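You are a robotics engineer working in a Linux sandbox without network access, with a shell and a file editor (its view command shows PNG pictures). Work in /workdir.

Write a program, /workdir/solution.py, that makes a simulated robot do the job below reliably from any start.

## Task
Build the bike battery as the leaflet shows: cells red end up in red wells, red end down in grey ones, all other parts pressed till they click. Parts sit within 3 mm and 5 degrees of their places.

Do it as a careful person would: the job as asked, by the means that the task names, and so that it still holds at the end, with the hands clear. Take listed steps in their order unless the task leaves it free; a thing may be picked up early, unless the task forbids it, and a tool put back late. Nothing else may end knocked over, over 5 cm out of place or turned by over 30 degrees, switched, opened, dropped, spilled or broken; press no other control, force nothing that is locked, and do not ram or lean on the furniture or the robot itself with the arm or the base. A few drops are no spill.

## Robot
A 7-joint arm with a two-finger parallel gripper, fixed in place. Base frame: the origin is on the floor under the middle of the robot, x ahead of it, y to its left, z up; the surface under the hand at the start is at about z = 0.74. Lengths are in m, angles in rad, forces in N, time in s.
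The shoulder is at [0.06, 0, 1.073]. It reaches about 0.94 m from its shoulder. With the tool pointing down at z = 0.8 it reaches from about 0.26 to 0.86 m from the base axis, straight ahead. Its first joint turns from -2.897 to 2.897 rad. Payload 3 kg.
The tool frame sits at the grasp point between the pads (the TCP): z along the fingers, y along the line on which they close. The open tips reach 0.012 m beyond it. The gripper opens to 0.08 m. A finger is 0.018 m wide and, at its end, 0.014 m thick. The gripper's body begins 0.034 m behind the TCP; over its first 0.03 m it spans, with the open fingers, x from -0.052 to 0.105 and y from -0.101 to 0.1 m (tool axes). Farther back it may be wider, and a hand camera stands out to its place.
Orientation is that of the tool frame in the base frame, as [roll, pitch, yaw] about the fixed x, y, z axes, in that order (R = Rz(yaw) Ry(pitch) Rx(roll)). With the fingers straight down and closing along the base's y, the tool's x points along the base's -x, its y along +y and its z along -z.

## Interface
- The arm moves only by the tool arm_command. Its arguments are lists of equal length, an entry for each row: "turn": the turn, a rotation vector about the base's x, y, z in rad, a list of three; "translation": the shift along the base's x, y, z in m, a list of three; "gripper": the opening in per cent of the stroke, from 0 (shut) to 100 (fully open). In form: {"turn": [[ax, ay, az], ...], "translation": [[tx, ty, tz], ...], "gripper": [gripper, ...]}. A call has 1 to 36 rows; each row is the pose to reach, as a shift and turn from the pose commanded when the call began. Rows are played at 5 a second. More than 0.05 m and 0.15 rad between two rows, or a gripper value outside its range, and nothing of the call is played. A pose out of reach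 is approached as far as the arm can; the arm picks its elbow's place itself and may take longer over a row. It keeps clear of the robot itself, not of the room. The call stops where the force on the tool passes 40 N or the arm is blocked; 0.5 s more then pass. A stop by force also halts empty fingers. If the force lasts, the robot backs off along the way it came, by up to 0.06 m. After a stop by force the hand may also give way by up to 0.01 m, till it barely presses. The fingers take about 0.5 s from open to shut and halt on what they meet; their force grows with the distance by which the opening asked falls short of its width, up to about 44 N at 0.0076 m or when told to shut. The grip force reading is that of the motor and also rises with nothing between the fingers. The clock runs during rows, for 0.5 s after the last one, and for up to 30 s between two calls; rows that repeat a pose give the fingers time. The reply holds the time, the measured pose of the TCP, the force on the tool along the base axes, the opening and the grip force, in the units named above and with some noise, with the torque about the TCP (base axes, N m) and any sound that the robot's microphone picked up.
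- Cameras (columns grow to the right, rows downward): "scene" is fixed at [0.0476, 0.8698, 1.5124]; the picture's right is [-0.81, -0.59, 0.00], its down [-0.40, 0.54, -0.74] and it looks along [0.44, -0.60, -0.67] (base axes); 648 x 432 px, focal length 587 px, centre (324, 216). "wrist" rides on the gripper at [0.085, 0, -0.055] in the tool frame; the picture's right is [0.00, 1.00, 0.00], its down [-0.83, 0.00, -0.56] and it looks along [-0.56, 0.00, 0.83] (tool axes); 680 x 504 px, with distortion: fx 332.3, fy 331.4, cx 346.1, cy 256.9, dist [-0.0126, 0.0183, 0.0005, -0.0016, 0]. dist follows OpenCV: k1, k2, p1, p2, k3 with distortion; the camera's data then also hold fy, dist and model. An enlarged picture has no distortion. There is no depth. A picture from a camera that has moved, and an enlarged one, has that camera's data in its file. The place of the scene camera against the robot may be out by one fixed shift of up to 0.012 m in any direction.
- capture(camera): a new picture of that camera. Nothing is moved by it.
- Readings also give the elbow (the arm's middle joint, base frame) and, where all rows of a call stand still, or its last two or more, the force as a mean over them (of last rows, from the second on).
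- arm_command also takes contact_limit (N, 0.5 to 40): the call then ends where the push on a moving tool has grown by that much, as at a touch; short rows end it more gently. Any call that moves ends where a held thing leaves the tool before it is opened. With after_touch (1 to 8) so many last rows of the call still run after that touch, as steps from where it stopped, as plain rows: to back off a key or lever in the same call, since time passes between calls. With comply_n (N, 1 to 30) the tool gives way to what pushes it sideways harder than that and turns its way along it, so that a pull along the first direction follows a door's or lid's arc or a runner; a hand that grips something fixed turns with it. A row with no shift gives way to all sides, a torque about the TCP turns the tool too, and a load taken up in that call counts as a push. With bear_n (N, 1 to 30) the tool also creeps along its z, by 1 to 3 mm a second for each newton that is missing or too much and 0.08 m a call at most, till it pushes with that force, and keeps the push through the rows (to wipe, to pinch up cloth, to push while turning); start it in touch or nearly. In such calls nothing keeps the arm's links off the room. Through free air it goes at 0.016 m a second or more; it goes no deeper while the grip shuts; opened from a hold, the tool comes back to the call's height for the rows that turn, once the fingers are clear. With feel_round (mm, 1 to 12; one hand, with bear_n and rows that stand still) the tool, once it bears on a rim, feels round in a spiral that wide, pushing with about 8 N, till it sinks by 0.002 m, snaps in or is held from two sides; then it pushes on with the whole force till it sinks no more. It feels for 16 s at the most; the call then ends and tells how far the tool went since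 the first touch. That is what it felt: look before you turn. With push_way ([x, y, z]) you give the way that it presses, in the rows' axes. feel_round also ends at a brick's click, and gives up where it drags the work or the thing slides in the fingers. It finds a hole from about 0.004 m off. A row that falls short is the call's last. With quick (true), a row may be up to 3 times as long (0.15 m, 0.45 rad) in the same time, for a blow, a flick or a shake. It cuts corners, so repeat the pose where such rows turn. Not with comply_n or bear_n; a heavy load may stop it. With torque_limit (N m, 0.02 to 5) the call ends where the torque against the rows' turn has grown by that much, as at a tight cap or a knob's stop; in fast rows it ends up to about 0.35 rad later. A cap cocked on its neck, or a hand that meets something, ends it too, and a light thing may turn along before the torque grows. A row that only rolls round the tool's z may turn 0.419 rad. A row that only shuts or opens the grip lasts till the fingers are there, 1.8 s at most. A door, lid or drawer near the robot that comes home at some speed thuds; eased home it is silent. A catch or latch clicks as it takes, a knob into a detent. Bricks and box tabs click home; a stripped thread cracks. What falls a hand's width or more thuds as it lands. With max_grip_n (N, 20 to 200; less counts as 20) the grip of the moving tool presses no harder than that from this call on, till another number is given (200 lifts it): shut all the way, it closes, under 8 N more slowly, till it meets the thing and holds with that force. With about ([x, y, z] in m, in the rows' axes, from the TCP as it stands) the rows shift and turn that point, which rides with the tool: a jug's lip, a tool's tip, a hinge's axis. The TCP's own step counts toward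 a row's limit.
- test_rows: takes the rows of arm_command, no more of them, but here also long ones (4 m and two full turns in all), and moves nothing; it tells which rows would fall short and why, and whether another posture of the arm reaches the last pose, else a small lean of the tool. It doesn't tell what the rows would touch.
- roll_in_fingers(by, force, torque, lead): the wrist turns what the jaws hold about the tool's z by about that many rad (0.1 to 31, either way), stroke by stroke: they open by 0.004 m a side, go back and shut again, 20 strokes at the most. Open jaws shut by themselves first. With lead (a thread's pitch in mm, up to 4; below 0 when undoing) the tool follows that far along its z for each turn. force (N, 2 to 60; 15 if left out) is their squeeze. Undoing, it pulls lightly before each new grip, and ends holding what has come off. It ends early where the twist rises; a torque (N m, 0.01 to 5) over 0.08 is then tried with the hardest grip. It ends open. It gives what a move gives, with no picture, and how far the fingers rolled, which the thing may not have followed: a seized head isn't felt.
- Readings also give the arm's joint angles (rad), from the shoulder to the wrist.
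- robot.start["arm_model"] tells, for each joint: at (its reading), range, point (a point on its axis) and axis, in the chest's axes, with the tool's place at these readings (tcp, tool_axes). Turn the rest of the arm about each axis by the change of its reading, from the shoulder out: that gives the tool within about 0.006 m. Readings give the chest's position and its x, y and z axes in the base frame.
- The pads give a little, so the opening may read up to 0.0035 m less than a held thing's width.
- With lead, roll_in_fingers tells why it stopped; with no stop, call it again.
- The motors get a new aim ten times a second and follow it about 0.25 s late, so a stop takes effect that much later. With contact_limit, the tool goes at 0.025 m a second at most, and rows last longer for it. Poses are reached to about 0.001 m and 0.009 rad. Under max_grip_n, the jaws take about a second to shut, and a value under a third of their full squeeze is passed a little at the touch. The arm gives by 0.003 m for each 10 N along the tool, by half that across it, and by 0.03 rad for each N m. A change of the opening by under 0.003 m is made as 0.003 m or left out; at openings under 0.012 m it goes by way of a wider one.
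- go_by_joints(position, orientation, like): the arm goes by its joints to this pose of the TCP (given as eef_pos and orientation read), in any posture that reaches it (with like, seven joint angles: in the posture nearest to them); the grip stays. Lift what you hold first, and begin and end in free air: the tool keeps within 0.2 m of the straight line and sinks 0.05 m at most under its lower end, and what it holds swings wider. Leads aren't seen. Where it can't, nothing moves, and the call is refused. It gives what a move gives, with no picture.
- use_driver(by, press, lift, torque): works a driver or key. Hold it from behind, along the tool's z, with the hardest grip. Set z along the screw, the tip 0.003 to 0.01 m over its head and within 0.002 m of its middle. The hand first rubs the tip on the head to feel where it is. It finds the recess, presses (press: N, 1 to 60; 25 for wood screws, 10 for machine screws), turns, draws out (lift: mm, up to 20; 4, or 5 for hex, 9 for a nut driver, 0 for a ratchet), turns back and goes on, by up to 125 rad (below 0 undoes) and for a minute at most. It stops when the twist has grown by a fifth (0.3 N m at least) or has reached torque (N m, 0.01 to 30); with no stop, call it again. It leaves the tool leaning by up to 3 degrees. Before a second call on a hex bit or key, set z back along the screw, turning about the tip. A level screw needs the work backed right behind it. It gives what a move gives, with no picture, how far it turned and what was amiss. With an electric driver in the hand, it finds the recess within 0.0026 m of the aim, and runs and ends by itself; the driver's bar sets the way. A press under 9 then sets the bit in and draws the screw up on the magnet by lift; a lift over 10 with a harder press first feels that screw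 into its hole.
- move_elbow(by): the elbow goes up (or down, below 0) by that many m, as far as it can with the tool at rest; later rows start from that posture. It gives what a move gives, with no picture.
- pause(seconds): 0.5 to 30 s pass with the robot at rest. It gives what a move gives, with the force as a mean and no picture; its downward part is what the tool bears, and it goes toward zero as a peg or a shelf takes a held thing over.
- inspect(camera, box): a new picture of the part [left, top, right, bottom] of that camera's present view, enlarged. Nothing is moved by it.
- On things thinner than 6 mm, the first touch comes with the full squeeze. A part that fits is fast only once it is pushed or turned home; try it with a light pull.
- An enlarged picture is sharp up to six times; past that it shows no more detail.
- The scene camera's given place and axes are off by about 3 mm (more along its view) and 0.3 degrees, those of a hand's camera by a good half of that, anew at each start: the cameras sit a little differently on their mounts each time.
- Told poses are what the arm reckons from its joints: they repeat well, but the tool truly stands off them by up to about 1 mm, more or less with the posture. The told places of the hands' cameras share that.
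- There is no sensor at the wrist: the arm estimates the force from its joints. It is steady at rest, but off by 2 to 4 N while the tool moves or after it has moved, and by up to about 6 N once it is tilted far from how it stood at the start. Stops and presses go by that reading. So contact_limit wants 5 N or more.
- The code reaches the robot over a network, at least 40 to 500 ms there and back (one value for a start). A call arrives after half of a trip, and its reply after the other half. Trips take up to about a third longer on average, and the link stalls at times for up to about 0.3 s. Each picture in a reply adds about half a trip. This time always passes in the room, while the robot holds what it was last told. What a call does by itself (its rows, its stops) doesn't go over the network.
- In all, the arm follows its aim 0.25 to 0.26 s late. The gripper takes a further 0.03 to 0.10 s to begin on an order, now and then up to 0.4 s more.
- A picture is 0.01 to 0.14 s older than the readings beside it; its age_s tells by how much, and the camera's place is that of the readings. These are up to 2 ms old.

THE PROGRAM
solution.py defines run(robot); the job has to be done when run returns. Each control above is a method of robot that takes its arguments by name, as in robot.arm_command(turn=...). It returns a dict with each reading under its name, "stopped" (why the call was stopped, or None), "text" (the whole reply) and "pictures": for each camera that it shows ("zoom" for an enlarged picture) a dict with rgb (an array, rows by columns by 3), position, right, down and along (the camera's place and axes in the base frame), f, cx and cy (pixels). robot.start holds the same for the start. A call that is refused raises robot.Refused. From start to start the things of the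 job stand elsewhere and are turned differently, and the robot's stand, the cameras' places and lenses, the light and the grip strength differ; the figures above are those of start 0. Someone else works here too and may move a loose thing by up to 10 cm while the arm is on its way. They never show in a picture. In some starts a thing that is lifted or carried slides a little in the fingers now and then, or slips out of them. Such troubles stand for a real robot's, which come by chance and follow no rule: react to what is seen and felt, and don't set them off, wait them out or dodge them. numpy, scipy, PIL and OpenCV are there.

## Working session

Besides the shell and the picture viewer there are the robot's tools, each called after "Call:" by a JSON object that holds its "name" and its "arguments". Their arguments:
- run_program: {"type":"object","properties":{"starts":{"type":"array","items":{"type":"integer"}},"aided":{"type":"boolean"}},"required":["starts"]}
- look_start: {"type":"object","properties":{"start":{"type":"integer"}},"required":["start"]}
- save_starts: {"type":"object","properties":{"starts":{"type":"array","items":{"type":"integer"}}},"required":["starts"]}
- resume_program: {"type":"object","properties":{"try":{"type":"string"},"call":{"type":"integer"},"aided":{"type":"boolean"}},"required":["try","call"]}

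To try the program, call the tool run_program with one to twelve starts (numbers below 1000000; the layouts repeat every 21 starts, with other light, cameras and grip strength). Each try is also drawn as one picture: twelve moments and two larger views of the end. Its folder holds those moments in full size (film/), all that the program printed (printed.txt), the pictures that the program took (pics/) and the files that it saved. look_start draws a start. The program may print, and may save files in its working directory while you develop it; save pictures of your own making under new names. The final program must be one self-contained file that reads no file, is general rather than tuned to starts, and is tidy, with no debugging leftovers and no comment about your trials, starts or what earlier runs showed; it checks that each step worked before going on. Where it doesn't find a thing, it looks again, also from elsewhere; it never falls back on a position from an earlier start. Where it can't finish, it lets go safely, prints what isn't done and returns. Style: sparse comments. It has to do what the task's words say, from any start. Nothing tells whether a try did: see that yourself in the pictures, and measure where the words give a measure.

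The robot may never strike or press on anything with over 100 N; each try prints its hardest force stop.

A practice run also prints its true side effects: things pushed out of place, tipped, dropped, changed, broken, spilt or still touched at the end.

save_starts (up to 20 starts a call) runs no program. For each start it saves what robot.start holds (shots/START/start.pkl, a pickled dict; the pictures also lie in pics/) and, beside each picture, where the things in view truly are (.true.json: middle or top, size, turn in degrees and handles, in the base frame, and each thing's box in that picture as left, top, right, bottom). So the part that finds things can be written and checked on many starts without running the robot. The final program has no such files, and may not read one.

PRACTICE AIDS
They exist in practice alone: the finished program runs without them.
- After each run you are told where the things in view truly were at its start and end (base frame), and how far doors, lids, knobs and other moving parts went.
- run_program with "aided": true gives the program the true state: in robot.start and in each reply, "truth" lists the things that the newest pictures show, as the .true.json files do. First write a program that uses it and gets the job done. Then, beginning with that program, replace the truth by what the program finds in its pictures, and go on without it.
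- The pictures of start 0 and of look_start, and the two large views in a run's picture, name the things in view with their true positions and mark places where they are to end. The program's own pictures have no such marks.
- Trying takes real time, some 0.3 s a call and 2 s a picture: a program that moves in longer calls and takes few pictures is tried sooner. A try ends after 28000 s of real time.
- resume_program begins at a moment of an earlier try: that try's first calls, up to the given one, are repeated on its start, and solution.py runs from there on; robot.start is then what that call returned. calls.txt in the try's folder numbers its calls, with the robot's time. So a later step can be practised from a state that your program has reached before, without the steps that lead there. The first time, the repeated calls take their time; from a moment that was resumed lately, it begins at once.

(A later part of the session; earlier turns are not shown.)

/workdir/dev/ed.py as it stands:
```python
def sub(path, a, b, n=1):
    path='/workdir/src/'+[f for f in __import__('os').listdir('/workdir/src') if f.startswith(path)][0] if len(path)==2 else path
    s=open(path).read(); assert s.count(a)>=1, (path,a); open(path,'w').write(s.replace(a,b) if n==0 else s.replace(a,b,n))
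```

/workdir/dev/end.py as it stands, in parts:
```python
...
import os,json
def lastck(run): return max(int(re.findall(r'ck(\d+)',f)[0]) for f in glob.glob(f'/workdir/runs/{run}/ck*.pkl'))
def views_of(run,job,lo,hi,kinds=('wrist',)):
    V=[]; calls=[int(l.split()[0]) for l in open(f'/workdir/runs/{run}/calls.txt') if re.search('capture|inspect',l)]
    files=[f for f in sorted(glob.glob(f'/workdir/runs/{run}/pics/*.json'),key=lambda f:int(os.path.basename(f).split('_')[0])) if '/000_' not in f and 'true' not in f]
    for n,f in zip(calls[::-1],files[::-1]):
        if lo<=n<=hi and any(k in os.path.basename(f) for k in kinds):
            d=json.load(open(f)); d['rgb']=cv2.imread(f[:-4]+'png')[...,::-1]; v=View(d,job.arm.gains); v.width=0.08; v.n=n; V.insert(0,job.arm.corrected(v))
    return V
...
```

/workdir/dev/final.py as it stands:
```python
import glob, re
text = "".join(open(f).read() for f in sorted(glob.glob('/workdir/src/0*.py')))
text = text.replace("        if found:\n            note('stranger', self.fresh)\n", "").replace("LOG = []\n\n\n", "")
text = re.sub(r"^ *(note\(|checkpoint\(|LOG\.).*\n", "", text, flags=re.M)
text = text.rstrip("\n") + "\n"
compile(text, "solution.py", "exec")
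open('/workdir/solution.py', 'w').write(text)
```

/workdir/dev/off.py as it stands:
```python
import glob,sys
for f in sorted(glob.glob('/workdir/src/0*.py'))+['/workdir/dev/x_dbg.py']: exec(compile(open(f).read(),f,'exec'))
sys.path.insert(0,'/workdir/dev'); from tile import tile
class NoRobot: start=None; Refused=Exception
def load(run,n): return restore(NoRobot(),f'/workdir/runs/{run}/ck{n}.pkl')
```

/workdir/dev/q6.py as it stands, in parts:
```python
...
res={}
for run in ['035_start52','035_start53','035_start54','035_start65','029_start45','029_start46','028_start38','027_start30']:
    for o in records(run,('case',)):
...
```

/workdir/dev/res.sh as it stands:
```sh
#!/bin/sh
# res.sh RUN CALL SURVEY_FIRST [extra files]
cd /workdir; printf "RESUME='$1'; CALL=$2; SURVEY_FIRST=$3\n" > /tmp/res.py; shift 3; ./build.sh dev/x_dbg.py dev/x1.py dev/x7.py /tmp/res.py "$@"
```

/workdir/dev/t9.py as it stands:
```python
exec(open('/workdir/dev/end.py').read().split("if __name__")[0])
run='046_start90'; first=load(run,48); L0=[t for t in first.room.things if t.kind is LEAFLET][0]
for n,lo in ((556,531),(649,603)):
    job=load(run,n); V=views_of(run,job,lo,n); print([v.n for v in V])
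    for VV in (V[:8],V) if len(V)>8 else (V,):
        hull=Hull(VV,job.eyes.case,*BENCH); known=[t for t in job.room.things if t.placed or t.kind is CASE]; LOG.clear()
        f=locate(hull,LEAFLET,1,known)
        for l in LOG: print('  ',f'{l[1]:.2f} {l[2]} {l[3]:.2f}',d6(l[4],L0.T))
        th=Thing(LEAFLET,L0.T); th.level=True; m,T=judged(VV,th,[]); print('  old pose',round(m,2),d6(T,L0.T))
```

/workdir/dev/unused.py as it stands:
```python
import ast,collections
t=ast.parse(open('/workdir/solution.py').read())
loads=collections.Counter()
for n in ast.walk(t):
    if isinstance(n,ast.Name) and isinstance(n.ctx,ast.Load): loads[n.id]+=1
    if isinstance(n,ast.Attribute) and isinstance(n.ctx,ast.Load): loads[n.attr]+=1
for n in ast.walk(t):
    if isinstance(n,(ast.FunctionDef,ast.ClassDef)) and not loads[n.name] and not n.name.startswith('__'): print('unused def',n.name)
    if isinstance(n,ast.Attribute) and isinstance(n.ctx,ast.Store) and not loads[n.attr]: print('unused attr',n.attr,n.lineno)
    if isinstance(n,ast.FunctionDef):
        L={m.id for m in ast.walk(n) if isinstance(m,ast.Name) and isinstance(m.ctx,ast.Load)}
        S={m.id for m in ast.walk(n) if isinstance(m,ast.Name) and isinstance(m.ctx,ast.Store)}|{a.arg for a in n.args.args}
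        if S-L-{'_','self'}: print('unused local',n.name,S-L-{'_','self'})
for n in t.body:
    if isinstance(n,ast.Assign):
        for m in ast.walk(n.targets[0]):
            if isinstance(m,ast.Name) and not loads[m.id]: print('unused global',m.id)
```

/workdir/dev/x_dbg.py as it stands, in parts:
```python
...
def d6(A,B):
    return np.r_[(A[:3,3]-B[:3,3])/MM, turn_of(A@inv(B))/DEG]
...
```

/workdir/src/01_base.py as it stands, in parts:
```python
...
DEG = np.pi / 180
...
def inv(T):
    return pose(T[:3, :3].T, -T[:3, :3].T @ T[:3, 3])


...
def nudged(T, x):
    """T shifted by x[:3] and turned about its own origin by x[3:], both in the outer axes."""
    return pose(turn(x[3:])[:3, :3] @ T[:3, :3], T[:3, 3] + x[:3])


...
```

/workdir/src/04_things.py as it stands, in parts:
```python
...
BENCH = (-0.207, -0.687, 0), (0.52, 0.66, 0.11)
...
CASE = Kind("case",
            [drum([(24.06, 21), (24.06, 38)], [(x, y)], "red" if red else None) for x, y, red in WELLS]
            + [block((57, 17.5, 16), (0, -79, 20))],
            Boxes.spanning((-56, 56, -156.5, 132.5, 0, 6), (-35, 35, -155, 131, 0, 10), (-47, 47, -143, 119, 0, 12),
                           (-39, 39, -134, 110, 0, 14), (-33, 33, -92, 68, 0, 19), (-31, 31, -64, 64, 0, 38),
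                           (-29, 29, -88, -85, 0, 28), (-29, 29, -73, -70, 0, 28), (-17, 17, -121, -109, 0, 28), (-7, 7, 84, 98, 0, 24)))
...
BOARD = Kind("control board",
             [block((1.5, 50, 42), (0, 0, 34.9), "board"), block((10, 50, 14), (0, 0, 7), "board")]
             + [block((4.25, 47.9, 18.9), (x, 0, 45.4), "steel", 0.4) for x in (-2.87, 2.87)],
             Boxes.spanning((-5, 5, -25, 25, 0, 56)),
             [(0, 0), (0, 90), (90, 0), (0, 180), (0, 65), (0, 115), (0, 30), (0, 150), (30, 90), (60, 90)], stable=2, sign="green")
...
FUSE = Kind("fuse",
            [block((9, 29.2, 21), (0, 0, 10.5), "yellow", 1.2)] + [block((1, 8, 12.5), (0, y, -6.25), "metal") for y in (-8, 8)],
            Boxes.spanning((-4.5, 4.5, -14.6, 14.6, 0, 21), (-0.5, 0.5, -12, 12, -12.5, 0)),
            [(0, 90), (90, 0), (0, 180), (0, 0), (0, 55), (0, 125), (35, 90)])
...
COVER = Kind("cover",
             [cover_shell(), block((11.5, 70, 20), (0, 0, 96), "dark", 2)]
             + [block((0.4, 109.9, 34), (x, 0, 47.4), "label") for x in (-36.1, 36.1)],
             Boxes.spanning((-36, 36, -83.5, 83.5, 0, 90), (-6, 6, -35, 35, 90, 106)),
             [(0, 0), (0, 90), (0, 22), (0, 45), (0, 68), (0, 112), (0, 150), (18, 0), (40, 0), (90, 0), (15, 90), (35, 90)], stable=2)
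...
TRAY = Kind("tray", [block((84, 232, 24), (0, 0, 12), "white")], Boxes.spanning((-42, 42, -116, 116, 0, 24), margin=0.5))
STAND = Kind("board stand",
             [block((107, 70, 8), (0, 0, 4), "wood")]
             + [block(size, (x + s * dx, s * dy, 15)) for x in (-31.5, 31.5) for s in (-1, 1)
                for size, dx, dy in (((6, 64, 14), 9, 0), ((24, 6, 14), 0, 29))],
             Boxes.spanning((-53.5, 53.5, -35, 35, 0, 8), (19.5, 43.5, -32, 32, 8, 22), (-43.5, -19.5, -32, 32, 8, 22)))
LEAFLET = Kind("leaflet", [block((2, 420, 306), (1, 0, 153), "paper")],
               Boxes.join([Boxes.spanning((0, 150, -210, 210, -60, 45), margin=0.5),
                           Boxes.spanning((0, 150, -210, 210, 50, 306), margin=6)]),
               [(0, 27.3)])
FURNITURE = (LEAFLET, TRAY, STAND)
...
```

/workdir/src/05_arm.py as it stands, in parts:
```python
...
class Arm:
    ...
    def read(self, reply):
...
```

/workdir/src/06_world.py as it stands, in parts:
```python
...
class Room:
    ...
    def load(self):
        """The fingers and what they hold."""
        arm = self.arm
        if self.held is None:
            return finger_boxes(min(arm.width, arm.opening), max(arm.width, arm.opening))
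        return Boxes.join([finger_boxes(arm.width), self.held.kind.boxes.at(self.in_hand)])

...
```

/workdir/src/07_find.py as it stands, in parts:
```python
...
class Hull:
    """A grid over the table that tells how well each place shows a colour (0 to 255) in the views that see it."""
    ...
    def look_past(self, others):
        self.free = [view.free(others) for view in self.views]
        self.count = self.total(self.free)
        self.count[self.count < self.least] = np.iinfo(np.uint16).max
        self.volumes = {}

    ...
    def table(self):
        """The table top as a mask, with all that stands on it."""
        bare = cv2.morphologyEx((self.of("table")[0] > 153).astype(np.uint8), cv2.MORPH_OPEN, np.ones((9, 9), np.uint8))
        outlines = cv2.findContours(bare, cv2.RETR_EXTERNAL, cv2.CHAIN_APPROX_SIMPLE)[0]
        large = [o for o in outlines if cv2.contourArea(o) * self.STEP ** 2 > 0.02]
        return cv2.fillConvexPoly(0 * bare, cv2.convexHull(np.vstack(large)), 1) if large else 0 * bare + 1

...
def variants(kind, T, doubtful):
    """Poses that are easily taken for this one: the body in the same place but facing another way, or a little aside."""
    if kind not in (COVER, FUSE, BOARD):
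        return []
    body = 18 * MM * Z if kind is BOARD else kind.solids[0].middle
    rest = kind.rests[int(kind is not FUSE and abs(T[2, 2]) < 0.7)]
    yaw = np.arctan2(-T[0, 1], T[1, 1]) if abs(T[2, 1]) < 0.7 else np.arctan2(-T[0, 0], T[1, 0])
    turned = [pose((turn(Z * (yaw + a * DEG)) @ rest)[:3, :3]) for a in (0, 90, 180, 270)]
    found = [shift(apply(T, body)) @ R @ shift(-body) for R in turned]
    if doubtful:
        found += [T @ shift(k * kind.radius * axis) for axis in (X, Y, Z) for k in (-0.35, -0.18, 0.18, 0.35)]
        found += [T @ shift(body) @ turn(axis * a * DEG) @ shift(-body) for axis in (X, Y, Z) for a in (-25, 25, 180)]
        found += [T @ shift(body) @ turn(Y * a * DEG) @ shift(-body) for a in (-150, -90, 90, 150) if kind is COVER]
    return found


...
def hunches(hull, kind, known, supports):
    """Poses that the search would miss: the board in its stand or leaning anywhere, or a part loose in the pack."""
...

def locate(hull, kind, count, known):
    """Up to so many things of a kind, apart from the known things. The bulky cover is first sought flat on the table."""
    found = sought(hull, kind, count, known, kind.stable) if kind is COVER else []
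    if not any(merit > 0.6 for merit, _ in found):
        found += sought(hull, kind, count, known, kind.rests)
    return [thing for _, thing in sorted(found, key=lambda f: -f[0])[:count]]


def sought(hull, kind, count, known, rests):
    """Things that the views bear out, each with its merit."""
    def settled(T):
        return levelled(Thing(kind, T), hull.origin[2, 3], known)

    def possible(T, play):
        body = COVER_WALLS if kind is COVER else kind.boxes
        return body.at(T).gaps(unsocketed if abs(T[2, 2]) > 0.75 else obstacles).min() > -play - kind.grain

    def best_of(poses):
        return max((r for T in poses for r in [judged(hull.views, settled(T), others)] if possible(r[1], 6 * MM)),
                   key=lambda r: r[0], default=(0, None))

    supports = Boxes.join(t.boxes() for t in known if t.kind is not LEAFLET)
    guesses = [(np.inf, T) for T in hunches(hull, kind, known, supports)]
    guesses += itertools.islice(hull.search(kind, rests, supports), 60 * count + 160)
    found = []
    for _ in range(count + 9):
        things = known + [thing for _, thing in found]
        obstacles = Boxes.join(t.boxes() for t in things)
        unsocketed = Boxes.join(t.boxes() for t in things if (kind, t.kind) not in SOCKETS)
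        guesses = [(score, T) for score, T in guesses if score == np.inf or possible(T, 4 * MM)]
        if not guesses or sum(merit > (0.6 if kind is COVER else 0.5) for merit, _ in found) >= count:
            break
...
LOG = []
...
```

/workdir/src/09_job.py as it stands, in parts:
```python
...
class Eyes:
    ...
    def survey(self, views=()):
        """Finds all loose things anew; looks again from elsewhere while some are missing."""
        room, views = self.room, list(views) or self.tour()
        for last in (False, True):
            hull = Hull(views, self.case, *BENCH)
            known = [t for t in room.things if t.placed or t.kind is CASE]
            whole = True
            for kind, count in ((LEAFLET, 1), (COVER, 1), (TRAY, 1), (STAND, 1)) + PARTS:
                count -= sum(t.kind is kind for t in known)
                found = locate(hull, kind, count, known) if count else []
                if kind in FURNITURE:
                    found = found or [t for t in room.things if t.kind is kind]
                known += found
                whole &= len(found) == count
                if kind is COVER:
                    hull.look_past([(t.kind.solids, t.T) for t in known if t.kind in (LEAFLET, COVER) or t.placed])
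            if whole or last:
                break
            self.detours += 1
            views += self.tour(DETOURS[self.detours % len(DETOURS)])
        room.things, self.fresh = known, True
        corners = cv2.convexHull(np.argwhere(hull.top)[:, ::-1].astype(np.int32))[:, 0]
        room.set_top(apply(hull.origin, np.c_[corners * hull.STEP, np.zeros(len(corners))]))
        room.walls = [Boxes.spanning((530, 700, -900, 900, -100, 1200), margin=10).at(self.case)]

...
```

```bash
cd /workdir && export OMP_NUM_THREADS=1 OPENBLAS_NUM_THREADS=1 && python - <<'E'
exec(open('dev/ed.py').read())
sub('07','''    if kind not in (COVER, FUSE, BOARD):
        return []
''','''    if kind is LEAFLET:
        steps = [(s * far * way, 0) for s in (-1, 1) for way in (X, Y) for far in (0.03, 0.06)] + [(0 * X, a) for a in (-20, -10, 10, 20)]
        return [nudged(T, np.r_[step, Z * a * DEG]) for step, a in steps if doubtful]
    if kind not in (COVER, FUSE, BOARD):
        return []
''')
sub('07','''def locate(hull, kind, count, known):
    """Up to so many things of a kind, apart from the known things. The bulky cover is first sought flat on the table."""
    found = sought(hull, kind, count, known, kind.stable) if kind is COVER else []
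    if not any(merit > 0.6 for merit, _ in found):
        found += sought(hull, kind, count, known, kind.rests)
''','''def locate(hull, kind, count, known, earlier=()):
    """Up to so many things of a kind, apart from the known things. The bulky cover is first sought flat on the table."""
    found = sought(hull, kind, count, known, kind.stable) if kind is COVER else []
    if not any(merit > 0.6 for merit, _ in found):
        found += sought(hull, kind, count, known, kind.rests, earlier)
''')
sub('07','''def sought(hull, kind, count, known, rests):
    """Things that the views bear out, each with its merit."""
''','''def sought(hull, kind, count, known, rests, earlier=()):
    """Things that the views bear out, each with its merit. The leaflet has to face the worker's side of the table."""
''')
sub('07','''    def possible(T, play):
''','''    def possible(T, play):
        if kind is LEAFLET and T[:3, 1] @ hull.origin[:3, 1] < np.cos(55 * DEG):
            return False
''')
sub('07','''for T in hunches(hull, kind, known, supports)]
''','''for T in [t.T for t in earlier] + hunches(hull, kind, known, supports)]
''')
sub('09','''                found = locate(hull, kind, count, known) if count else []
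                if kind in FURNITURE:
                    found = found or [t for t in room.things if t.kind is kind]
''','''                earlier = [t for t in room.things if t.kind is kind and kind in FURNITURE]
                found = locate(hull, kind, count, known, earlier) or earlier if count else []
''')
E
cat > dev/t11.py <<'E'
exec(open('/workdir/dev/end.py').read().split("if __name__")[0])
for d in sorted(sum((glob.glob('/workdir/runs/'+p) for p in sys.argv[1:]),[])):
    run=os.path.basename(d); cks=sorted(int(re.findall(r'ck(\d+)',f)[0]) for f in glob.glob(d+'/ck*.pkl'))
    job=load(run,cks[0]); L0=[t for t in job.room.things if t.kind is LEAFLET][0]
    V=views_of(run,job,0,cks[0])[:9]
    for VV in (V,V[1:]):
        hull=Hull(VV,job.eyes.case,*BENCH); LOG.clear(); t0=time.time()
        f=locate(hull,LEAFLET,1,job.room.things[:1])
        print(run,f'yaw {np.degrees(np.arctan2(*(inv(job.eyes.case)@L0.T)[[0,1],1])):.0f}',f'{time.time()-t0:.0f}s',[round(float(l[3]),2) for l in LOG],d6(f[0].T,L0.T)[[0,1,5]] if f else None)
E
python dev/t9.py; (python dev/t11.py '046*' '037*' > /tmp/a.txt &  python dev/t11.py '038*' '039*' > /tmp/b.txt; wait); cat /tmp/a.txt /tmp/b.txt
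```

```text
[535, 537, 539, 544, 547, 549, 551, 556]
   0.83 1 0.53 [ 0.75  1.    0.    0.    0.   -0.3 ]
  old pose 0.53 [ 0.75  1.    0.    0.    0.   -0.3 ]
[606, 608, 610, 615, 618, 620, 622, 627, 631, 633, 638, 640, 643, 645, 647, 649]
   0.72 3 0.30 [ 61.86 -48.39   0.     0.    -0.    46.91]
   0.46 3 0.01 [ 356.4  -733.48    0.      0.      0.     41.99]
   0.30 1 0.02 [ 213.38 -856.42    0.     -0.      0.     20.2 ]
  old pose 0.53 [30.32 35.73  0.    0.    0.   -7.67]
   0.71 3 0.55 [30.71 36.15  0.    0.    0.   -7.65]
  old pose 0.55 [30.69 36.13  0.    0.    0.   -7.65]
037_start55 yaw -1 0s [0.77] [0. 0. 0.]
037_start55 yaw -1 0s [0.81] [ 0.   -0.04  0.  ]
037_start56 yaw 4 0s [0.75] [-0.  0. -0.]
037_start56 yaw 4 0s [0.75] [ 0.   -0.08 -0.01]
037_start57 yaw -12 0s [0.7] [0. 0. 0.]
037_start57 yaw -12 1s [0.66] [ 0.11 -0.62  0.02]
037_start58 yaw -5 0s [0.78] [0. 0. 0.]
037_start58 yaw -5 0s [0.76] [ 0.12 -0.1  -0.01]
037_start59 yaw 1 1s [0.73] [-5.71 -0.06 -0.1 ]
037_start59 yaw 1 1s [0.72] [-5.53 -0.04 -0.11]
037_start60 yaw 10 0s [0.78] [-0.   -0.01 -0.  ]
037_start60 yaw 10 0s [0.81] [-0.13  0.63  0.03]
046_start84 yaw 5 0s [0.75] [0. 0. 0.]
046_start84 yaw 5 0s [0.73] [0.16 0.08 0.  ]
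046_start85 yaw 1 0s [0.74] [ 0.    0.01 -0.  ]
046_start85 yaw 1 0s [0.74] [0.2  0.09 0.04]
046_start86 yaw -2 1s [0.69] [0.   0.01 0.  ]
046_start86 yaw -2 1s [0.68] [ 0.34 -0.19  0.  ]
046_start87 yaw 4 0s [0.78] [-0. -0.  0.]
046_start87 yaw 4 0s [0.75] [0.01 0.12 0.  ]
046_start88 yaw 6 0s [0.76] [0. 0. 0.]
046_start88 yaw 6 0s [0.8] [ 0.45  0.07 -0.02]
046_start89 yaw -14 0s [0.7] [-0. -0. -0.]
046_start89 yaw -14 0s [0.72] [ 0.73 -0.01  0.19]
046_start90 yaw 1 0s [0.73] [0. 0. 0.]
046_start90 yaw 1 0s [0.71] [-0.23  0.11  0.08]
038_start61 yaw 1 0s [0.75] [ 0.  0. -0.]
038_start61 yaw 1 0s [0.81] [0.56 0.04 0.02]
038_start63 yaw 5 0s [0.78] [0. 0. 0.]
038_start63 yaw 5 0s [0.77] [0.04 0.08 0.01]
038_start64 yaw 1 0s [0.78] [0. 0. 0.]
038_start64 yaw 1 0s [0.75] [0.29 0.01 0.02]
038_start66 yaw 4 0s [0.78] [0. 0. 0.]
038_start66 yaw 4 0s [0.8] [ 0.1   0.1  -0.01]
038_start67 yaw 6 0s [0.82] [0. 0. 0.]
038_start67 yaw 6 0s [0.86] [0.61 0.07 0.01]
038_start68 yaw -14 0s [0.8] [0. 0. 0.]
038_start68 yaw -14 0s [0.77] [0.12 0.05 0.03]
038_start69 yaw 1 0s [0.7] [0. 0. 0.]
038_start69 yaw 1 1s [0.69] [-0.1  -0.06  0.05]
038_start70 yaw -8 1s [0.68] [0. 0. 0.]
038_start70 yaw -8 1s [0.7] [-0.1  -0.07 -0.06]
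039_start71 yaw 11 0s [0.75] [ 0. -0.  0.]
039_start71 yaw 11 0s [0.72] [-0.4   0.22 -0.06]
039_start72 yaw -7 1s [0.67] [0. 0. 0.]
039_start72 yaw -7 1s [0.66] [ 0.24  0.12 -0.02]
039_start73 yaw 12 0s [0.8] [-0.01 -0.   -0.  ]
039_start73 yaw 12 0s [0.78] [ 0.51  0.49 -0.06]
039_start74 yaw -1 1s [0.57] [ 0.01  0.   -0.  ]
039_start74 yaw -1 1s [0.64] [ 0.05 -0.15 -0.01]
039_start75 yaw -0 0s [0.8] [0. 0. 0.]
039_start75 yaw -0 0s [0.84] [0.18 0.05 0.04]
039_start76 yaw -2 1s [0.69] [0. 0. 0.]
039_start76 yaw -2 1s [0.69] [-0.09 -0.28 -0.02]
```

```bash
cd /workdir && export OMP_NUM_THREADS=1 OPENBLAS_NUM_THREADS=1 && sed -i 's/np.cos(55 \* DEG)/np.cos(40 * DEG)/' src/07_find.py && python dev/t9.py && ./dev/res.sh 046_start90 556 1
```

```text
[535, 537, 539, 544, 547, 549, 551, 556]
   0.83 1 0.53 [ 0.75  1.    0.    0.    0.   -0.3 ]
  old pose 0.53 [ 0.75  1.    0.    0.    0.   -0.3 ]
[606, 608, 610, 615, 618, 620, 622, 627, 631, 633, 638, 640, 643, 645, 647, 649]
   0.62 2 0.10 [99.25 19.95  0.    0.    0.   37.91]
   0.53 1 0.13 [ 56.42 105.84   0.     0.     0.   -31.54]
   0.50 1 0.05 [-440.47   46.05    0.     -0.     -0.     -2.32]
   0.46 1 0.09 [-58.63 162.85   0.     0.     0.    -0.77]
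   0.34 1 0.00 [ 347.45 -621.9     0.      0.     -0.    -15.23]
   0.34 1 0.02 [-173.2    42.34    0.      0.      0.    -20.17]
   0.30 1 0.02 [ 213.38 -856.42    0.     -0.      0.     20.2 ]
  old pose 0.53 [30.32 35.73  0.    0.    0.   -7.67]
   0.71 3 0.55 [30.71 36.15  0.    0.    0.   -7.65]
  old pose 0.55 [30.69 36.13  0.    0.    0.   -7.65]
```

Call:
{"name": "resume_program", "arguments": {"try": "046_start90", "call": 556}}

```text
start 90: the program ran to its end; ended at 1029 s after 102 calls; force stops 0; side effects: none; picture: runs/047_start90/film.png
truly, at the start (base frame, m): battery cell middle [0.219, 0.691, 0.772], turned -112.0 degrees; battery cell middle [0.389, 0.709, 0.772], turned 59.0 degrees; battery cell middle [0.273, 0.564, 0.776], turned 25.0 degrees; battery cell middle [0.309, 0.595, 0.776], turned 62.0 degrees; battery cell middle [0.235, 0.397, 0.772], turned 51.0 degrees; battery cell middle [0.34, 0.559, 0.776], turned 136.0 degrees; battery cell middle [0.336, 0.492, 0.776], turned 173.0 degrees; battery cell middle [0.372, 0.523, 0.776], turned -150.0 degrees; battery cell middle [0.405, 0.274, 0.772], turned 10.0 degrees; battery cell middle [0.404, 0.487, 0.776], turned -76.0 degrees; cell bridge middle [0.879, 0.096, 0.751], turned -134.0 degrees; cell bridge middle [0.691, 0.404, 0.751], turned 94.0 degrees; cell bridge middle [0.73, -0.094, 0.751], turned -10.0 degrees; cell bridge middle [0.819, -0.008, 0.751], turned 50.0 degrees; cell bridge middle [0.786, 0.294, 0.751], turned 153.0 degrees; control board middle [0.686, 0.164, 0.776], turned -33.0 degrees
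truly, at the end (base frame, m): plug-in fuse middle [0.609, 0.224, 0.772], turned -45.0 degrees; socket cap middle [0.464, 0.37, 0.763], turned -178.0 degrees; battery hood middle [0.537, 0.297, 0.808], turned 135.0 degrees; battery base middle [0.537, 0.297, 0.762], turned -45.0 degrees; parts holder middle [0.711, 0.148, 0.751], turned -33.0 degrees; leaflet middle [0.768, 0.577, 0.873], turned -47.0 degrees; cell holder middle [0.322, 0.543, 0.752], turned -49.0 degrees
  [587] review [0.9  0.91 0.89 0.9  0.89  nan 0.98 0.93  nan 0.89 0.72  nan  nan 1.   1.   0.56 0.89 0.94]
The battery is built.
```

```bash
cd /workdir && export OMP_NUM_THREADS=1 OPENBLAS_NUM_THREADS=1 && cat > dev/t12.py <<'E'
exec(open('/workdir/dev/end.py').read().split("if __name__")[0])
for run,n,k in (('031_start30',679,STAND),('035_start65',336,LEAFLET),('039_start74',795,STAND),('042_start78',802,LEAFLET),('042_start80',784,STAND)):
    cks=sorted(int(re.findall(r'ck(\d+)',f)[0]) for f in glob.glob(f'/workdir/runs/{run}/ck*.pkl'))
    prev=load(run,cks[cks.index(n)-1]); job=load(run,n); V=views_of(run,job,n-26,n)[-8:]
    e=[t for t in prev.room.things if t.kind is k]; now=[t for t in job.room.things if t.kind is k][0]
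    hull=Hull(V,job.eyes.case,*BENCH); known=[t for t in job.room.things if t.placed or t.kind is CASE]
    if k is not LEAFLET:
        known+=[t for t in job.room.things if t.kind in (LEAFLET,COVER,TRAY) and not t.placed]
        hull.look_past([(t.kind.solids,t.T) for t in known if t.kind in (LEAFLET,COVER) or t.placed])
    LOG.clear(); f=locate(hull,k,1,known,e)
    print(run,k.name,'then',d6(now.T,e[0].T)[[0,1,5]],'now',d6(f[0].T,e[0].T)[[0,1,5]] if f else None,[round(float(l[3]),2) for l in LOG])
    print('   later:',[d6([t for t in load(run,c).room.things if t.kind is k][0].T,e[0].T)[[0,1,5]].round().tolist() for c in cks[cks.index(n):][::4]])
E
python dev/t12.py
```

```text
031_start30 board stand then [ 9.11 -8.72 -1.32] now [ 9.11 -8.72 -1.32] [0.62]
   later: [[9.0, -9.0, -1.0]]
035_start65 leaflet then [24.64 25.31 -0.  ] now [ 0.53 -0.08 -0.03] [0.75]
   later: [[25.0, 25.0, -0.0], [25.0, 25.0, -0.0], [25.0, 25.0, -0.0]]
039_start74 board stand then [ 20.14 -11.21  89.48] now [-0.39  0.14 -0.19] [0.67]
   later: [[20.0, -11.0, 89.0], [20.0, -11.0, 89.0]]
042_start78 leaflet then [20.93  9.62 -4.45] now [20.93  9.62 -4.45] [0.72]
   later: [[21.0, 10.0, -4.0], [21.0, 10.0, -4.0], [21.0, 10.0, -4.0], [21.0, 10.0, -4.0]]
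042_start80 board stand then [  4.28  -6.94 178.26] now [ 1.37 -4.43 -1.8 ] [0.36, 0.25]
   later: [[4.0, -7.0, 178.0]]
```

```bash
cd /workdir && cp -r src /tmp/src_bak8 && python dev/final.py && python dev/unused.py; grep -nE "note|LOG|checkpoint|open\(|pickle|truth|start [0-9]|trial" solution.py; wc solution.py; awk 'length>140' solution.py | wc -l; python -m pyflakes solution.py 2>&1 | head; grep -nE "^\s*#|  # " solution.py; grep -n "print(" solution.py
```

```text
unused def run
  2250  15218 115889 solution.py
0
python3.13: No module named pyflakes
23:# ---------------------------------------------------------------- poses
84:# ---------------------------------------------------------------- pictures
402:# ---------------------------------------------------------------- the robot's body
590:# ---------------------------------------------------------------- the things (sizes in mm)
629:# The case's axes: x across, y towards the charging socket, z up from the table.
737:# ---------------------------------------------------------------- moving and looking
1010:# ---------------------------------------------------------------- finding things
1325:# ---------------------------------------------------------------- planning grips
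1682:# ---------------------------------------------------------------- the job
2185:                print(f"Setback: {trouble}.")
2209:                print(f"Setback: {trouble}.")
2238:            print(f"The hand could not be freed in the usual way: {error}.")
2241:        print("Not done: " + "; ".join(left) + "." if left else "The battery is built.")
2249:        print(f"Stopped: {error}.")
```

```bash
cd /workdir && cat src/02_vision.py; sed -n 110,190p src/03_body.py
```

```text
# ---------------------------------------------------------------- pictures

PLAIN = ("any", "metal", "steel")


def colour_score(rgb, name):
    """How well colours (float, 0..1) match a named colour, from 0 to 1."""
    hsv = cv2.cvtColor(np.ascontiguousarray(rgb, np.float32).reshape(-1, 1, 3), cv2.COLOR_RGB2HSV)
    h, s, v = np.moveaxis(hsv.reshape(rgb.shape), -1, 0)

    def tint(a, b, c, d, pale, full):
        hue = (h - a) % 360 + a
        return ramp(hue, a, b) * ramp(hue, d, c) * ramp(s, pale, full) * ramp(v * s, 0.035, 0.08)

    if name == "red":
        return tint(-28, -16, 10, 16, 0.28, 0.5)
    if name == "teal":
        return tint(108, 128, 185, 200, 0.14, 0.3)
    if name == "orange":
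        return np.maximum(tint(10, 16, 39, 45, 0.6, 0.75) * ramp(v, 0.2, 0.35), tint(10, 16, 32, 38, 0.42, 0.52) * ramp(v, 0.82, 0.9))
    if name == "yellow":
        return np.maximum(tint(42, 48, 66, 74, 0.35, 0.55), tint(34, 39, 66, 74, 0.75, 0.88) * ramp(v, 0.85, 0.7))
    if name == "blue":
        return tint(195, 205, 238, 250, 0.3, 0.45)
    if name == "green":
        return tint(75, 92, 146, 156, 0.25, 0.42)
    if name == "board":
        return np.maximum(tint(75, 92, 146, 156, 0.25, 0.42), ramp(v, 0.3, 0.18))
    if name == "steel":
        return ramp(v, 0.26, 0.38) * ramp(s, 0.45, 0.35)
    if name == "wood":
        return tint(20, 26, 40, 45, 0.33, 0.44) * ramp(s, 0.8, 0.7)
    if name == "table":
        beige = ramp(h, 15, 28) * ramp(h, 75, 62) * ramp(s, 0.04, 0.08) * ramp(v, 0.4, 0.55)
        return np.maximum(beige, ramp(v, 0.88, 0.96)) * ramp(s, 0.42, 0.32)
    if name == "paper":
        return 1 - ramp(h, 15, 28) * ramp(h, 75, 62) * ramp(s, 0.075, 0.125) * ramp(v, 0.3, 0.45)
    if name == "dark":
        return ramp(v * s, 0.17, 0.11) * ramp(v, 0.72, 0.55) * (1 - ramp(s, 0.2, 0.3) * ramp(v, 0.16, 0.28))
    if name == "cover":
        return np.minimum(colour_score(rgb, "dark"), colour_score(rgb, "paper"))
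    if name in ("white", "label"):
        return ramp(s, 0.125, 0.075) * ramp(v, 0.5, 0.65)
    return np.ones_like(v)


def balance(rgb):
    """Gains that take the colour cast out of a picture, judged by the beige table."""
    h, s, v = cv2.cvtColor(rgb / np.float32(255), cv2.COLOR_RGB2HSV).reshape(-1, 3).T
    table = (h > 25) & (h < 70) & (s > 0.07) & (s < 0.48) & (v > np.median(v) * 0.9)
    if table.mean() < 0.05:
        return np.ones(3)
    gains = np.array([1.064, 1, 0.862]) / np.median(rgb.reshape(-1, 3)[table], 0)
    return gains / gains.min()


class View:
    """A picture, freed of distortion, with its camera: `given` is that camera's pose as it came, `T` as corrected."""

    def __init__(self, picture, gains=np.ones(3)):
        rgb = picture["rgb"]
        self.size = np.array(rgb.shape[1::-1])
        self.f = np.array([picture["f"], picture.get("fy", picture["f"])])
        self.c = np.array([picture["cx"], picture["cy"]]) - 0.5
        self.K = np.array([[self.f[0], 0, self.c[0]], [0, self.f[1], self.c[1]], [0, 0, 1]])
        self.border = 0
        if np.any(picture.get("dist", 0)):
            maps = cv2.initUndistortRectifyMap(self.K, np.array(picture["dist"]), None, self.K, rgb.shape[1::-1], cv2.CV_32FC1)
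            rgb = cv2.remap(rgb, *maps, cv2.INTER_CUBIC, borderMode=cv2.BORDER_REPLICATE)
            self.border = 12
        self.rgb = np.minimum(rgb * np.float32(gains / 255), 1)
        self.T = self.given = frame(np.array(picture["down"]), picture["along"], picture["position"])
        self.hidden = []
        self.scores = {}

    def project(self, points, T=None):
        T = self.T if T is None else T
        P = (points - T[:3, 3]) @ T[:3, :3]
        return P[..., :2] / np.maximum(P[..., 2:], 1e-3) * self.f + self.c

    def depth(self, points):
        return (points - self.T[:3, 3]) @ self.T[:3, 2]

    def on_level(self, pixels, z):
        rays = np.c_[(np.asarray(pixels) - self.c) / self.f, np.ones(len(pixels))] @ self.T[:3, :3].T
        return self.T[:3, 3] + rays * ((z - self.T[2, 3]) / np.minimum(rays[:, 2], -1e-3))[:, None]

    def inside(self, pixels, border=0):
        return np.all((pixels >= self.border + border) & (pixels <= self.size - 1 - self.border - border), -1)

    def at(self, pixels):
        u, v = np.clip(pixels.round(), 0, self.size - 1).astype(int).T
        return self.rgb[v, u]

    def strips(self, pixels, normals, offsets):
        along = np.c_[-normals[:, 1], normals[:, 0]]
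        grids = [((pixels + side * along)[:, None] + offsets[:, None] * normals[:, None]).astype(np.float32) for side in (-1, 0, 1)]
        return sum(cv2.remap(self.rgb, g[..., 0], g[..., 1], cv2.INTER_LINEAR, borderMode=cv2.BORDER_REPLICATE) for g in grids) / 3

    def mask(self, clouds):
        """The pixels that convex bodies, given by their corners, take up."""
        mask = np.zeros(self.size[::-1], np.uint8)
        for points in clouds:
            depth = self.depth(points) - 0.01
            front, behind = np.flatnonzero(depth > 0), np.flatnonzero(depth <= 0)
            i, j = np.repeat(front, len(behind)), np.tile(behind, len(front))
            cut = points[i] + (points[j] - points[i]) * (depth[i] / (depth[i] - depth[j]))[:, None]
            if len(front):
                cv2.fillConvexPoly(mask, cv2.convexHull(self.project(np.vstack([points[front], cut])).astype(np.int32)), 1)
        return mask

    def silhouette(self, shapes):
        return self.mask(apply(T, solid.points) for solids, T in shapes for solid in solids)

    def free(self, others=()):
        """The pixels that neither the fingers nor the other things take up; what lies in front of those stays free."""
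        mask = np.pad(np.ones(self.size[::-1] - 2 * self.border, np.uint8), self.border)
        mask = cv2.erode(mask & (1 - self.silhouette(self.hidden)), np.ones((9, 9), np.uint8))
        for solids, T in others:
            own = np.any([self.score(colour) > 100 for colour in {s.colour for s in solids} - set(PLAIN)], 0).astype(np.uint8)
            mask &= 1 - (self.silhouette([(solids, T)]) & cv2.morphologyEx(own, cv2.MORPH_CLOSE, np.ones((7, 7), np.uint8)))
        return mask

    def score(self, name):
        if name not in self.scores:
            self.scores[name] = (255 * colour_score(self.rgb, name)).astype(np.uint8)
        return self.scores[name]


class Solid:
    """A convex piece of a thing, in the thing's own axes."""

    def __init__(self, points, colour=None):
        self.points = np.asarray(points, float)
        self.colour = colour
        self.planes = np.unique(ConvexHull(self.points).equations.round(7), axis=0)
        self.middle = self.points.mean(0)
        self.radius = np.linalg.norm(self.points - self.middle, axis=1).max()

    def depth(self, points):
        return -(points @ self.planes[:, :3].T + self.planes[:, 3]).max(-1)

    def cuts(self, eye, points, grow):
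        """Where the lines from the eye (0) through the points (1) enter the piece; inf if they miss it."""
        rays = points - eye
        entry = np.full(len(points), np.inf)
        to = self.middle - eye
        near = to @ to - (rays @ to) ** 2 / (rays * rays).sum(1) < (self.radius + 2 * abs(grow)) ** 2
        if near.any():
            gap = self.planes[:, :3] @ eye + self.planes[:, 3] - grow
            slope = rays[near] @ self.planes[:, :3].T
            t = -gap / np.where(np.abs(slope) < 1e-12, 1e-12, slope)
            first = np.where(slope < 0, t, -np.inf).max(1)
            last = np.where(slope >= 0, t, np.inf).min(1)
            entry[near] = np.where((first < last) & (last > 0), first, np.inf)
        return entry


def block(size, at=(0, 0, 0), colour=None, rounded=0.0):
    corners = np.array(list(itertools.product((-1, 1), repeat=3)))
    ball = np.array([unit(np.array(v, float)) for v in itertools.product((0, 1, 2), repeat=3) if max(v) == 2])
    inner = np.array(size) / 2 - rounded
    points = corners[:, None] * (inner + rounded * ball) if rounded else corners * inner
    return Solid((points.reshape(-1, 3) + at) * MM, colour)


def drum(profile, centres=((0, 0),), colour=None):
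    """Rings of (diameter, height) round one or more upright axes."""
    a = np.arange(40) * np.pi / 20
    rings = [np.c_[x + d / 2 * np.cos(a), y + d / 2 * np.sin(a), z + 0 * a] for d, z in profile for x, y in centres]
    return Solid(np.vstack(rings) * MM, colour)


def outline(view, solids, T, others, spacing):
    """Visible points on the outlines of the coloured pieces: places in the thing's axes, image normals, pieces."""
    eye = apply(inv(T), view.T[:3, 3])
    found = []
    for k, solid in enumerate(solids):
        world = apply(T, solid.points)
        if solid.colour is None or view.depth(world).min() < 0.02:
            continue
        pixels = view.project(world)
        ring = cv2.convexHull(pixels.astype(np.float32), returnPoints=False)[:, 0]
        a, b = ring, np.roll(ring, -1)
        side = pixels[b] - pixels[a]
        length = np.linalg.norm(side, axis=1) + 1e-9
        ends = np.cumsum(length)
        at = np.arange(spacing / 2, ends[-1], max(spacing, ends[-1] / 400))
        i = np.searchsorted(ends, at)
        t = (1 - (ends[i] - at) / length[i])[:, None]
        points = solid.points[a[i]] * (1 - t) + solid.points[b[i]] * t
        normals = np.c_[side[i, 1], -side[i, 0]] / length[i, None]
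        normals *= np.sign((normals * (pixels[a[i]] - pixels.mean(0))).sum(1))[:, None]
        keep = view.inside(view.project(apply(T, points)), 4)
        for j, other in enumerate(solids):
            if j != k and keep.any():
                same = other.colour == solid.colour != "rim"
                keep &= other.cuts(eye, points, 0.3 * MM if same else -0.3 * MM) > (1e6 if same else 0.999)
        found.append((points[keep], normals[keep], np.full(keep.sum(), k)))
    if not found:
        return np.zeros((0, 3)), np.zeros((0, 2)), np.zeros(0, int)
    points, normals, piece = (np.concatenate(f) for f in zip(*found))
    keep = ~covered(view, apply(T, points), others)
    return points[keep], normals[keep], piece[keep]


def covered(view, points, others=()):
    """Which points lie behind the fingers or behind other things, given as (pieces, pose)."""
    hidden = np.zeros(len(points), bool)
    for solids, T in itertools.chain(view.hidden, others):
        back = inv(T)
        eye, local = apply(back, view.T[:3, 3]), apply(back, points)
        for solid in solids:
            hidden |= solid.cuts(eye, local, 0.6 * MM) < 0.995
    return hidden


def find_edges(view, pixels, normals, colours, reach):
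    """Looks along the normals for the step out of each piece's colour. Gives offsets in pixels and weights."""
    step = max(0.5, reach / 24)
    n = int(np.ceil(reach / step))
    pad = int(np.ceil(2.5 / step)) + 1
    t = np.arange(-n - pad, n + pad + 1) * step
    strips = view.strips(pixels, normals, t)
    match = np.zeros(strips.shape[:2])
    for name in set(colours):
        match[colours == name] = colour_score(strips[colours == name], name)
    slope = ndimage.gaussian_filter1d(strips, max(1, 0.8 / step), axis=1, order=1, mode="nearest") / step
    strength = np.linalg.norm(slope, axis=2)
    inner, outer = match[:, :-2 * pad], match[:, 2 * pad:]
    middle = strength[:, pad:-pad]
    peak = (middle >= strength[:, pad - 1:-pad - 1]) & (middle >= strength[:, pad + 1:len(t) - pad + 1])
    change = np.where(np.isin(colours, PLAIN + ("label",))[:, None], 1, np.maximum(inner - outer, 0))
    paler = ramp(strips[:, 2 * pad:].mean(2) - strips[:, :-2 * pad].mean(2), 0.02, 0.08)
    change = np.maximum(change, 0.6 * paler * (colours == "dark")[:, None])
    merit = peak * change * middle / (middle + 0.03 / max(1, step))
    return summit(strength, merit, t, pad, reach, 0.1, 0.45)


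def find_ridges(view, pixels, normals, reach, width):
    """Looks along the normals for a thin bright line. Gives offsets in pixels and weights."""
    step = max(0.5, width / 4)
    n, pad = int(np.ceil(reach / step)), int(np.ceil(1.2 * width / step)) + 1
    t = np.arange(-n - pad, n + pad + 1) * step
    light = ndimage.gaussian_filter1d(view.strips(pixels, normals, t).mean(2), 0.3 * width / step, axis=1, mode="nearest")
    middle = light[:, pad:-pad]
    merit = (middle - np.maximum(light[:, :-2 * pad], light[:, 2 * pad:])) / (middle + 0.1)
    peak = (middle >= light[:, pad - 1:-pad - 1]) & (middle >= light[:, pad + 1:len(t) - pad + 1])
    return summit(light, np.maximum(merit, 0) * peak, t, pad, reach, 0.04, 0.2)


def summit(strength, merit, t, pad, reach, low, high):
    best = (merit * np.exp(-0.7 * (t[pad:-pad] / reach) ** 2)).argmax(1)
    rows = np.arange(len(best))
    a, b, c = (strength[rows, best + pad + k] for k in (-1, 0, 1))
    offset = t[best + pad] + (t[1] - t[0]) * np.clip(0.5 * (a - c) / np.minimum(a - 2 * b + c, -1e-9), -1, 1)
    return offset, ramp(merit[rows, best], low, high)


def measure(view, solids, T, others, reach):
    """Edge points of a thing in one view: places, normals, measured positions along them, weights, m per pixel."""
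    scale = max(view.depth(T[:3, 3]), 0.03) / view.f[0]
    points, normals, piece = outline(view, solids, T, others, max(2.5, 0.5 * MM / scale))
    if not len(points):
        return None
    pixels = view.project(apply(T, points))
    colours = np.array([s.colour or "" for s in solids])[piece]
    offset, weight = find_edges(view, pixels, normals, colours, max(reach / scale, 2))
    rims = colours == "rim"
    if rims.any():
        offset[rims], weight[rims] = find_ridges(view, pixels[rims], normals[rims], max(reach / scale, 2), max(1.1 * MM / scale, 1.5))
    return points, normals, (pixels * normals).sum(1) + offset, weight, scale


def solve(misses, weights, slack, start, width):
    """Robust least squares over x; slack is the spread expected of each entry of start + x."""
    x = np.zeros(len(slack))
    r0 = misses(x)
    free = np.flatnonzero(slack)
    J = np.stack([(misses(np.eye(len(x))[k] * 1e-5) - r0) / 1e-5 for k in free], 1)
    prior = (width / slack[free]) ** 2
    for k in (3, 2, 1.4, 1, 1, 1):
        w = weights / (1 + ((r0 + J @ x[free]) / (k * width)) ** 2) ** 2
        x[free] = -np.linalg.solve((J.T * w) @ J + np.diag(prior), (J.T * w) @ r0 + prior * start[free])
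    return x, r0 + J @ x[free]


def fit(views, solids, T, slack, reaches, others=(), hand=None):
    """Moves T till the thing's outline lies on the edges seen. Also gives the share of it that does.

    A thing in the hand moves in the hand's axes, and its edges that run across the picture count most.
    """
    total = np.zeros(6)
    share = 0.0
    axes = shift(T[:3, 3]) if hand is None else hand
    local = inv(axes) @ T

    def moved(x):
        return axes @ shift(total[:3] + x[:3]) @ turn(total[3:] + x[3:]) @ local

    for reach in reaches:
        seen = [(v, m) for v in views for m in [measure(v, solids, T, others, reach)] if m]
        if not seen or sum(m[3].sum() for _, m in seen) < 6:
            return T, 0.0

        def misses(x):
            return np.concatenate([((v.project(apply(moved(x), m[0])) * m[1]).sum(1) - m[2]) * m[4] for v, m in seen])

        weights = np.concatenate([m[3] for _, m in seen])
        pixel = np.concatenate([np.full(len(m[3]), m[4]) for _, m in seen])
        x, left = solve(misses, weights * min(1, 25 * len(seen) / weights.sum()), np.asarray(slack, float), total,
                        max(reach / 4, 0.6 * pixel.mean()))
        T, total = moved(x), total + x
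        counts = None if hand is None else np.concatenate([0.1 + m[1][:, 1] ** 2 for _, m in seen])
        share = np.average((weights > 0.2) & (np.abs(left) < 0.4 * MM + 1.2 * pixel), weights=counts)
    return T, share


        self.upper = (points[3] - points[1]) * flat
        self.fore = (points[5] - points[3]) * flat
        self.hand = (apply(T, np.array(model["tcp"])) - points[5]) * flat

    def frames(self, q):
        """Poses of the forearm, the wrist and the tool."""
        q = np.reshape(q, (-1, 7))
        R3 = spins(2, q[:, 0]) @ spins(1, q[:, 1]) @ spins(2, q[:, 2])
        R4 = R3 @ spins(1, q[:, 3])
        R5 = R4 @ spins(2, q[:, 4])
        R6 = R5 @ spins(1, q[:, 5])
        wrist = self.shoulder + R3 @ self.upper + R4 @ self.fore
        out = np.tile(np.eye(4), (3, len(q), 1, 1))
        out[:, :, :3, :3] = R5, R6, R6 @ spins(2, q[:, 6])
        out[:, :, :3, 3] = wrist, wrist, wrist + R6 @ self.hand
        return out

    def postures(self, T, q7):
        """The postures for these angles of the last joint, each with the number of its angle."""
        R6 = T[..., :3, :3] @ spins(2, -q7)
        back = self.shoulder - T[..., :3, 3] + R6 @ self.hand
        a, b = np.linalg.norm(self.upper), np.linalg.norm(self.fore)
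        bend = ((back * back).sum(1) - a * a - b * b) / (2 * a * b)
        straight = np.arctan2(*self.upper[[0, 2]]) - np.arctan2(*self.fore[[0, 2]])
        q4 = straight + np.arccos(np.clip(bend, -1, 1))
        v4 = -(spins(1, -q4) @ self.upper + self.fore)
        v6 = np.einsum("nji,nj->ni", R6, back)
        ratio = v4[:, 2] / np.hypot(v6[:, 0], v6[:, 2])
        ok = (np.abs(bend) < 0.992) & (np.abs(ratio) < 1)
        R6, q4, q7, v4, v6, ratio = (np.concatenate([v[ok]] * 2) for v in (R6, q4, q7, v4, v6, ratio))
        q6 = np.repeat([1, -1], ok.sum()) * np.arccos(ratio) - np.arctan2(v6[:, 0], v6[:, 2])
        v5 = np.einsum("nij,nj->ni", spins(1, q6), v6)
        q5 = np.arctan2(v4[:, 1], v4[:, 0]) - np.arctan2(v5[:, 1], v5[:, 0])
        R3 = R6 @ spins(1, -q6) @ spins(2, -q5) @ spins(1, -q4)
        q = np.concatenate([np.stack([np.arctan2(s * R3[:, 1, 2], s * R3[:, 0, 2]), s * np.arccos(R3[:, 2, 2].clip(-1, 1)),
                                      np.arctan2(s * R3[:, 2, 1], -s * R3[:, 2, 0]), q4, q5, q6, q7], 1) for s in (1, -1)])
        centre = (self.low + self.high) / 2
        q = (q - centre + np.pi) % (2 * np.pi) + centre - np.pi
        fits = np.all((q > self.low + 0.07) & (q < self.high - 0.07), 1) & (np.abs(q[:, 2]) < 1.5)
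        return q[fits], np.tile(np.flatnonzero(ok), 4)[fits]

    def strain(self, q):
        """How awkward postures are: elbow swung aside, joints near their stops, arm stretched."""
        room = np.minimum(q - self.low, self.high - q)
        return (0.5 * q[..., 2] ** 2 + 0.05 * q[..., 4] ** 2 + (ramp(room, 0.4, 0.0) ** 2).sum(-1)
                + 1.5 * ramp(q[..., 3], 1.2, 0.5) ** 2)

    def solve(self, T, near=None):
        """The easiest posture for a pose, or the one nearest to a given posture. None if there is none."""
        def cost(q):
            return self.strain(q) if near is None else ((q - near) ** 2).sum(1) + 0.1 * self.strain(q)

        q = self.postures(T, np.arange(self.low[6], self.high[6], 0.04))[0]
        if not len(q):
            return None
        q = np.vstack([q, self.postures(T, q[cost(q).argmin(), 6] + np.linspace(-0.04, 0.04, 21))[0]])
        return q[cost(q).argmin()]

    def follows(self, q, poses):
        """Through how many of the poses the arm gets from a posture without a jump."""
        for count, T in enumerate(poses):
            q, last = self.solve(T, q), q
            if q is None or np.abs(q - last).max() > 0.7:
                return count
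        return len(poses)

    def solve_all(self, poses):
        """Roughly the easiest posture for each pose; nan where there is none."""
        angles = np.arange(self.low[6], self.high[6], 0.08)
        best = np.full((len(poses), 7), np.nan)
        for first in range(0, len(poses), 200):
            some = poses[first:first + 200]
            q, number = self.postures(np.repeat(some, len(angles), 0), np.tile(angles, len(some)))
            order = np.argsort(self.strain(q))
            found, place = np.unique(number[order] // len(angles), return_index=True)
            best[first + found] = q[order[place]]
        return best
```

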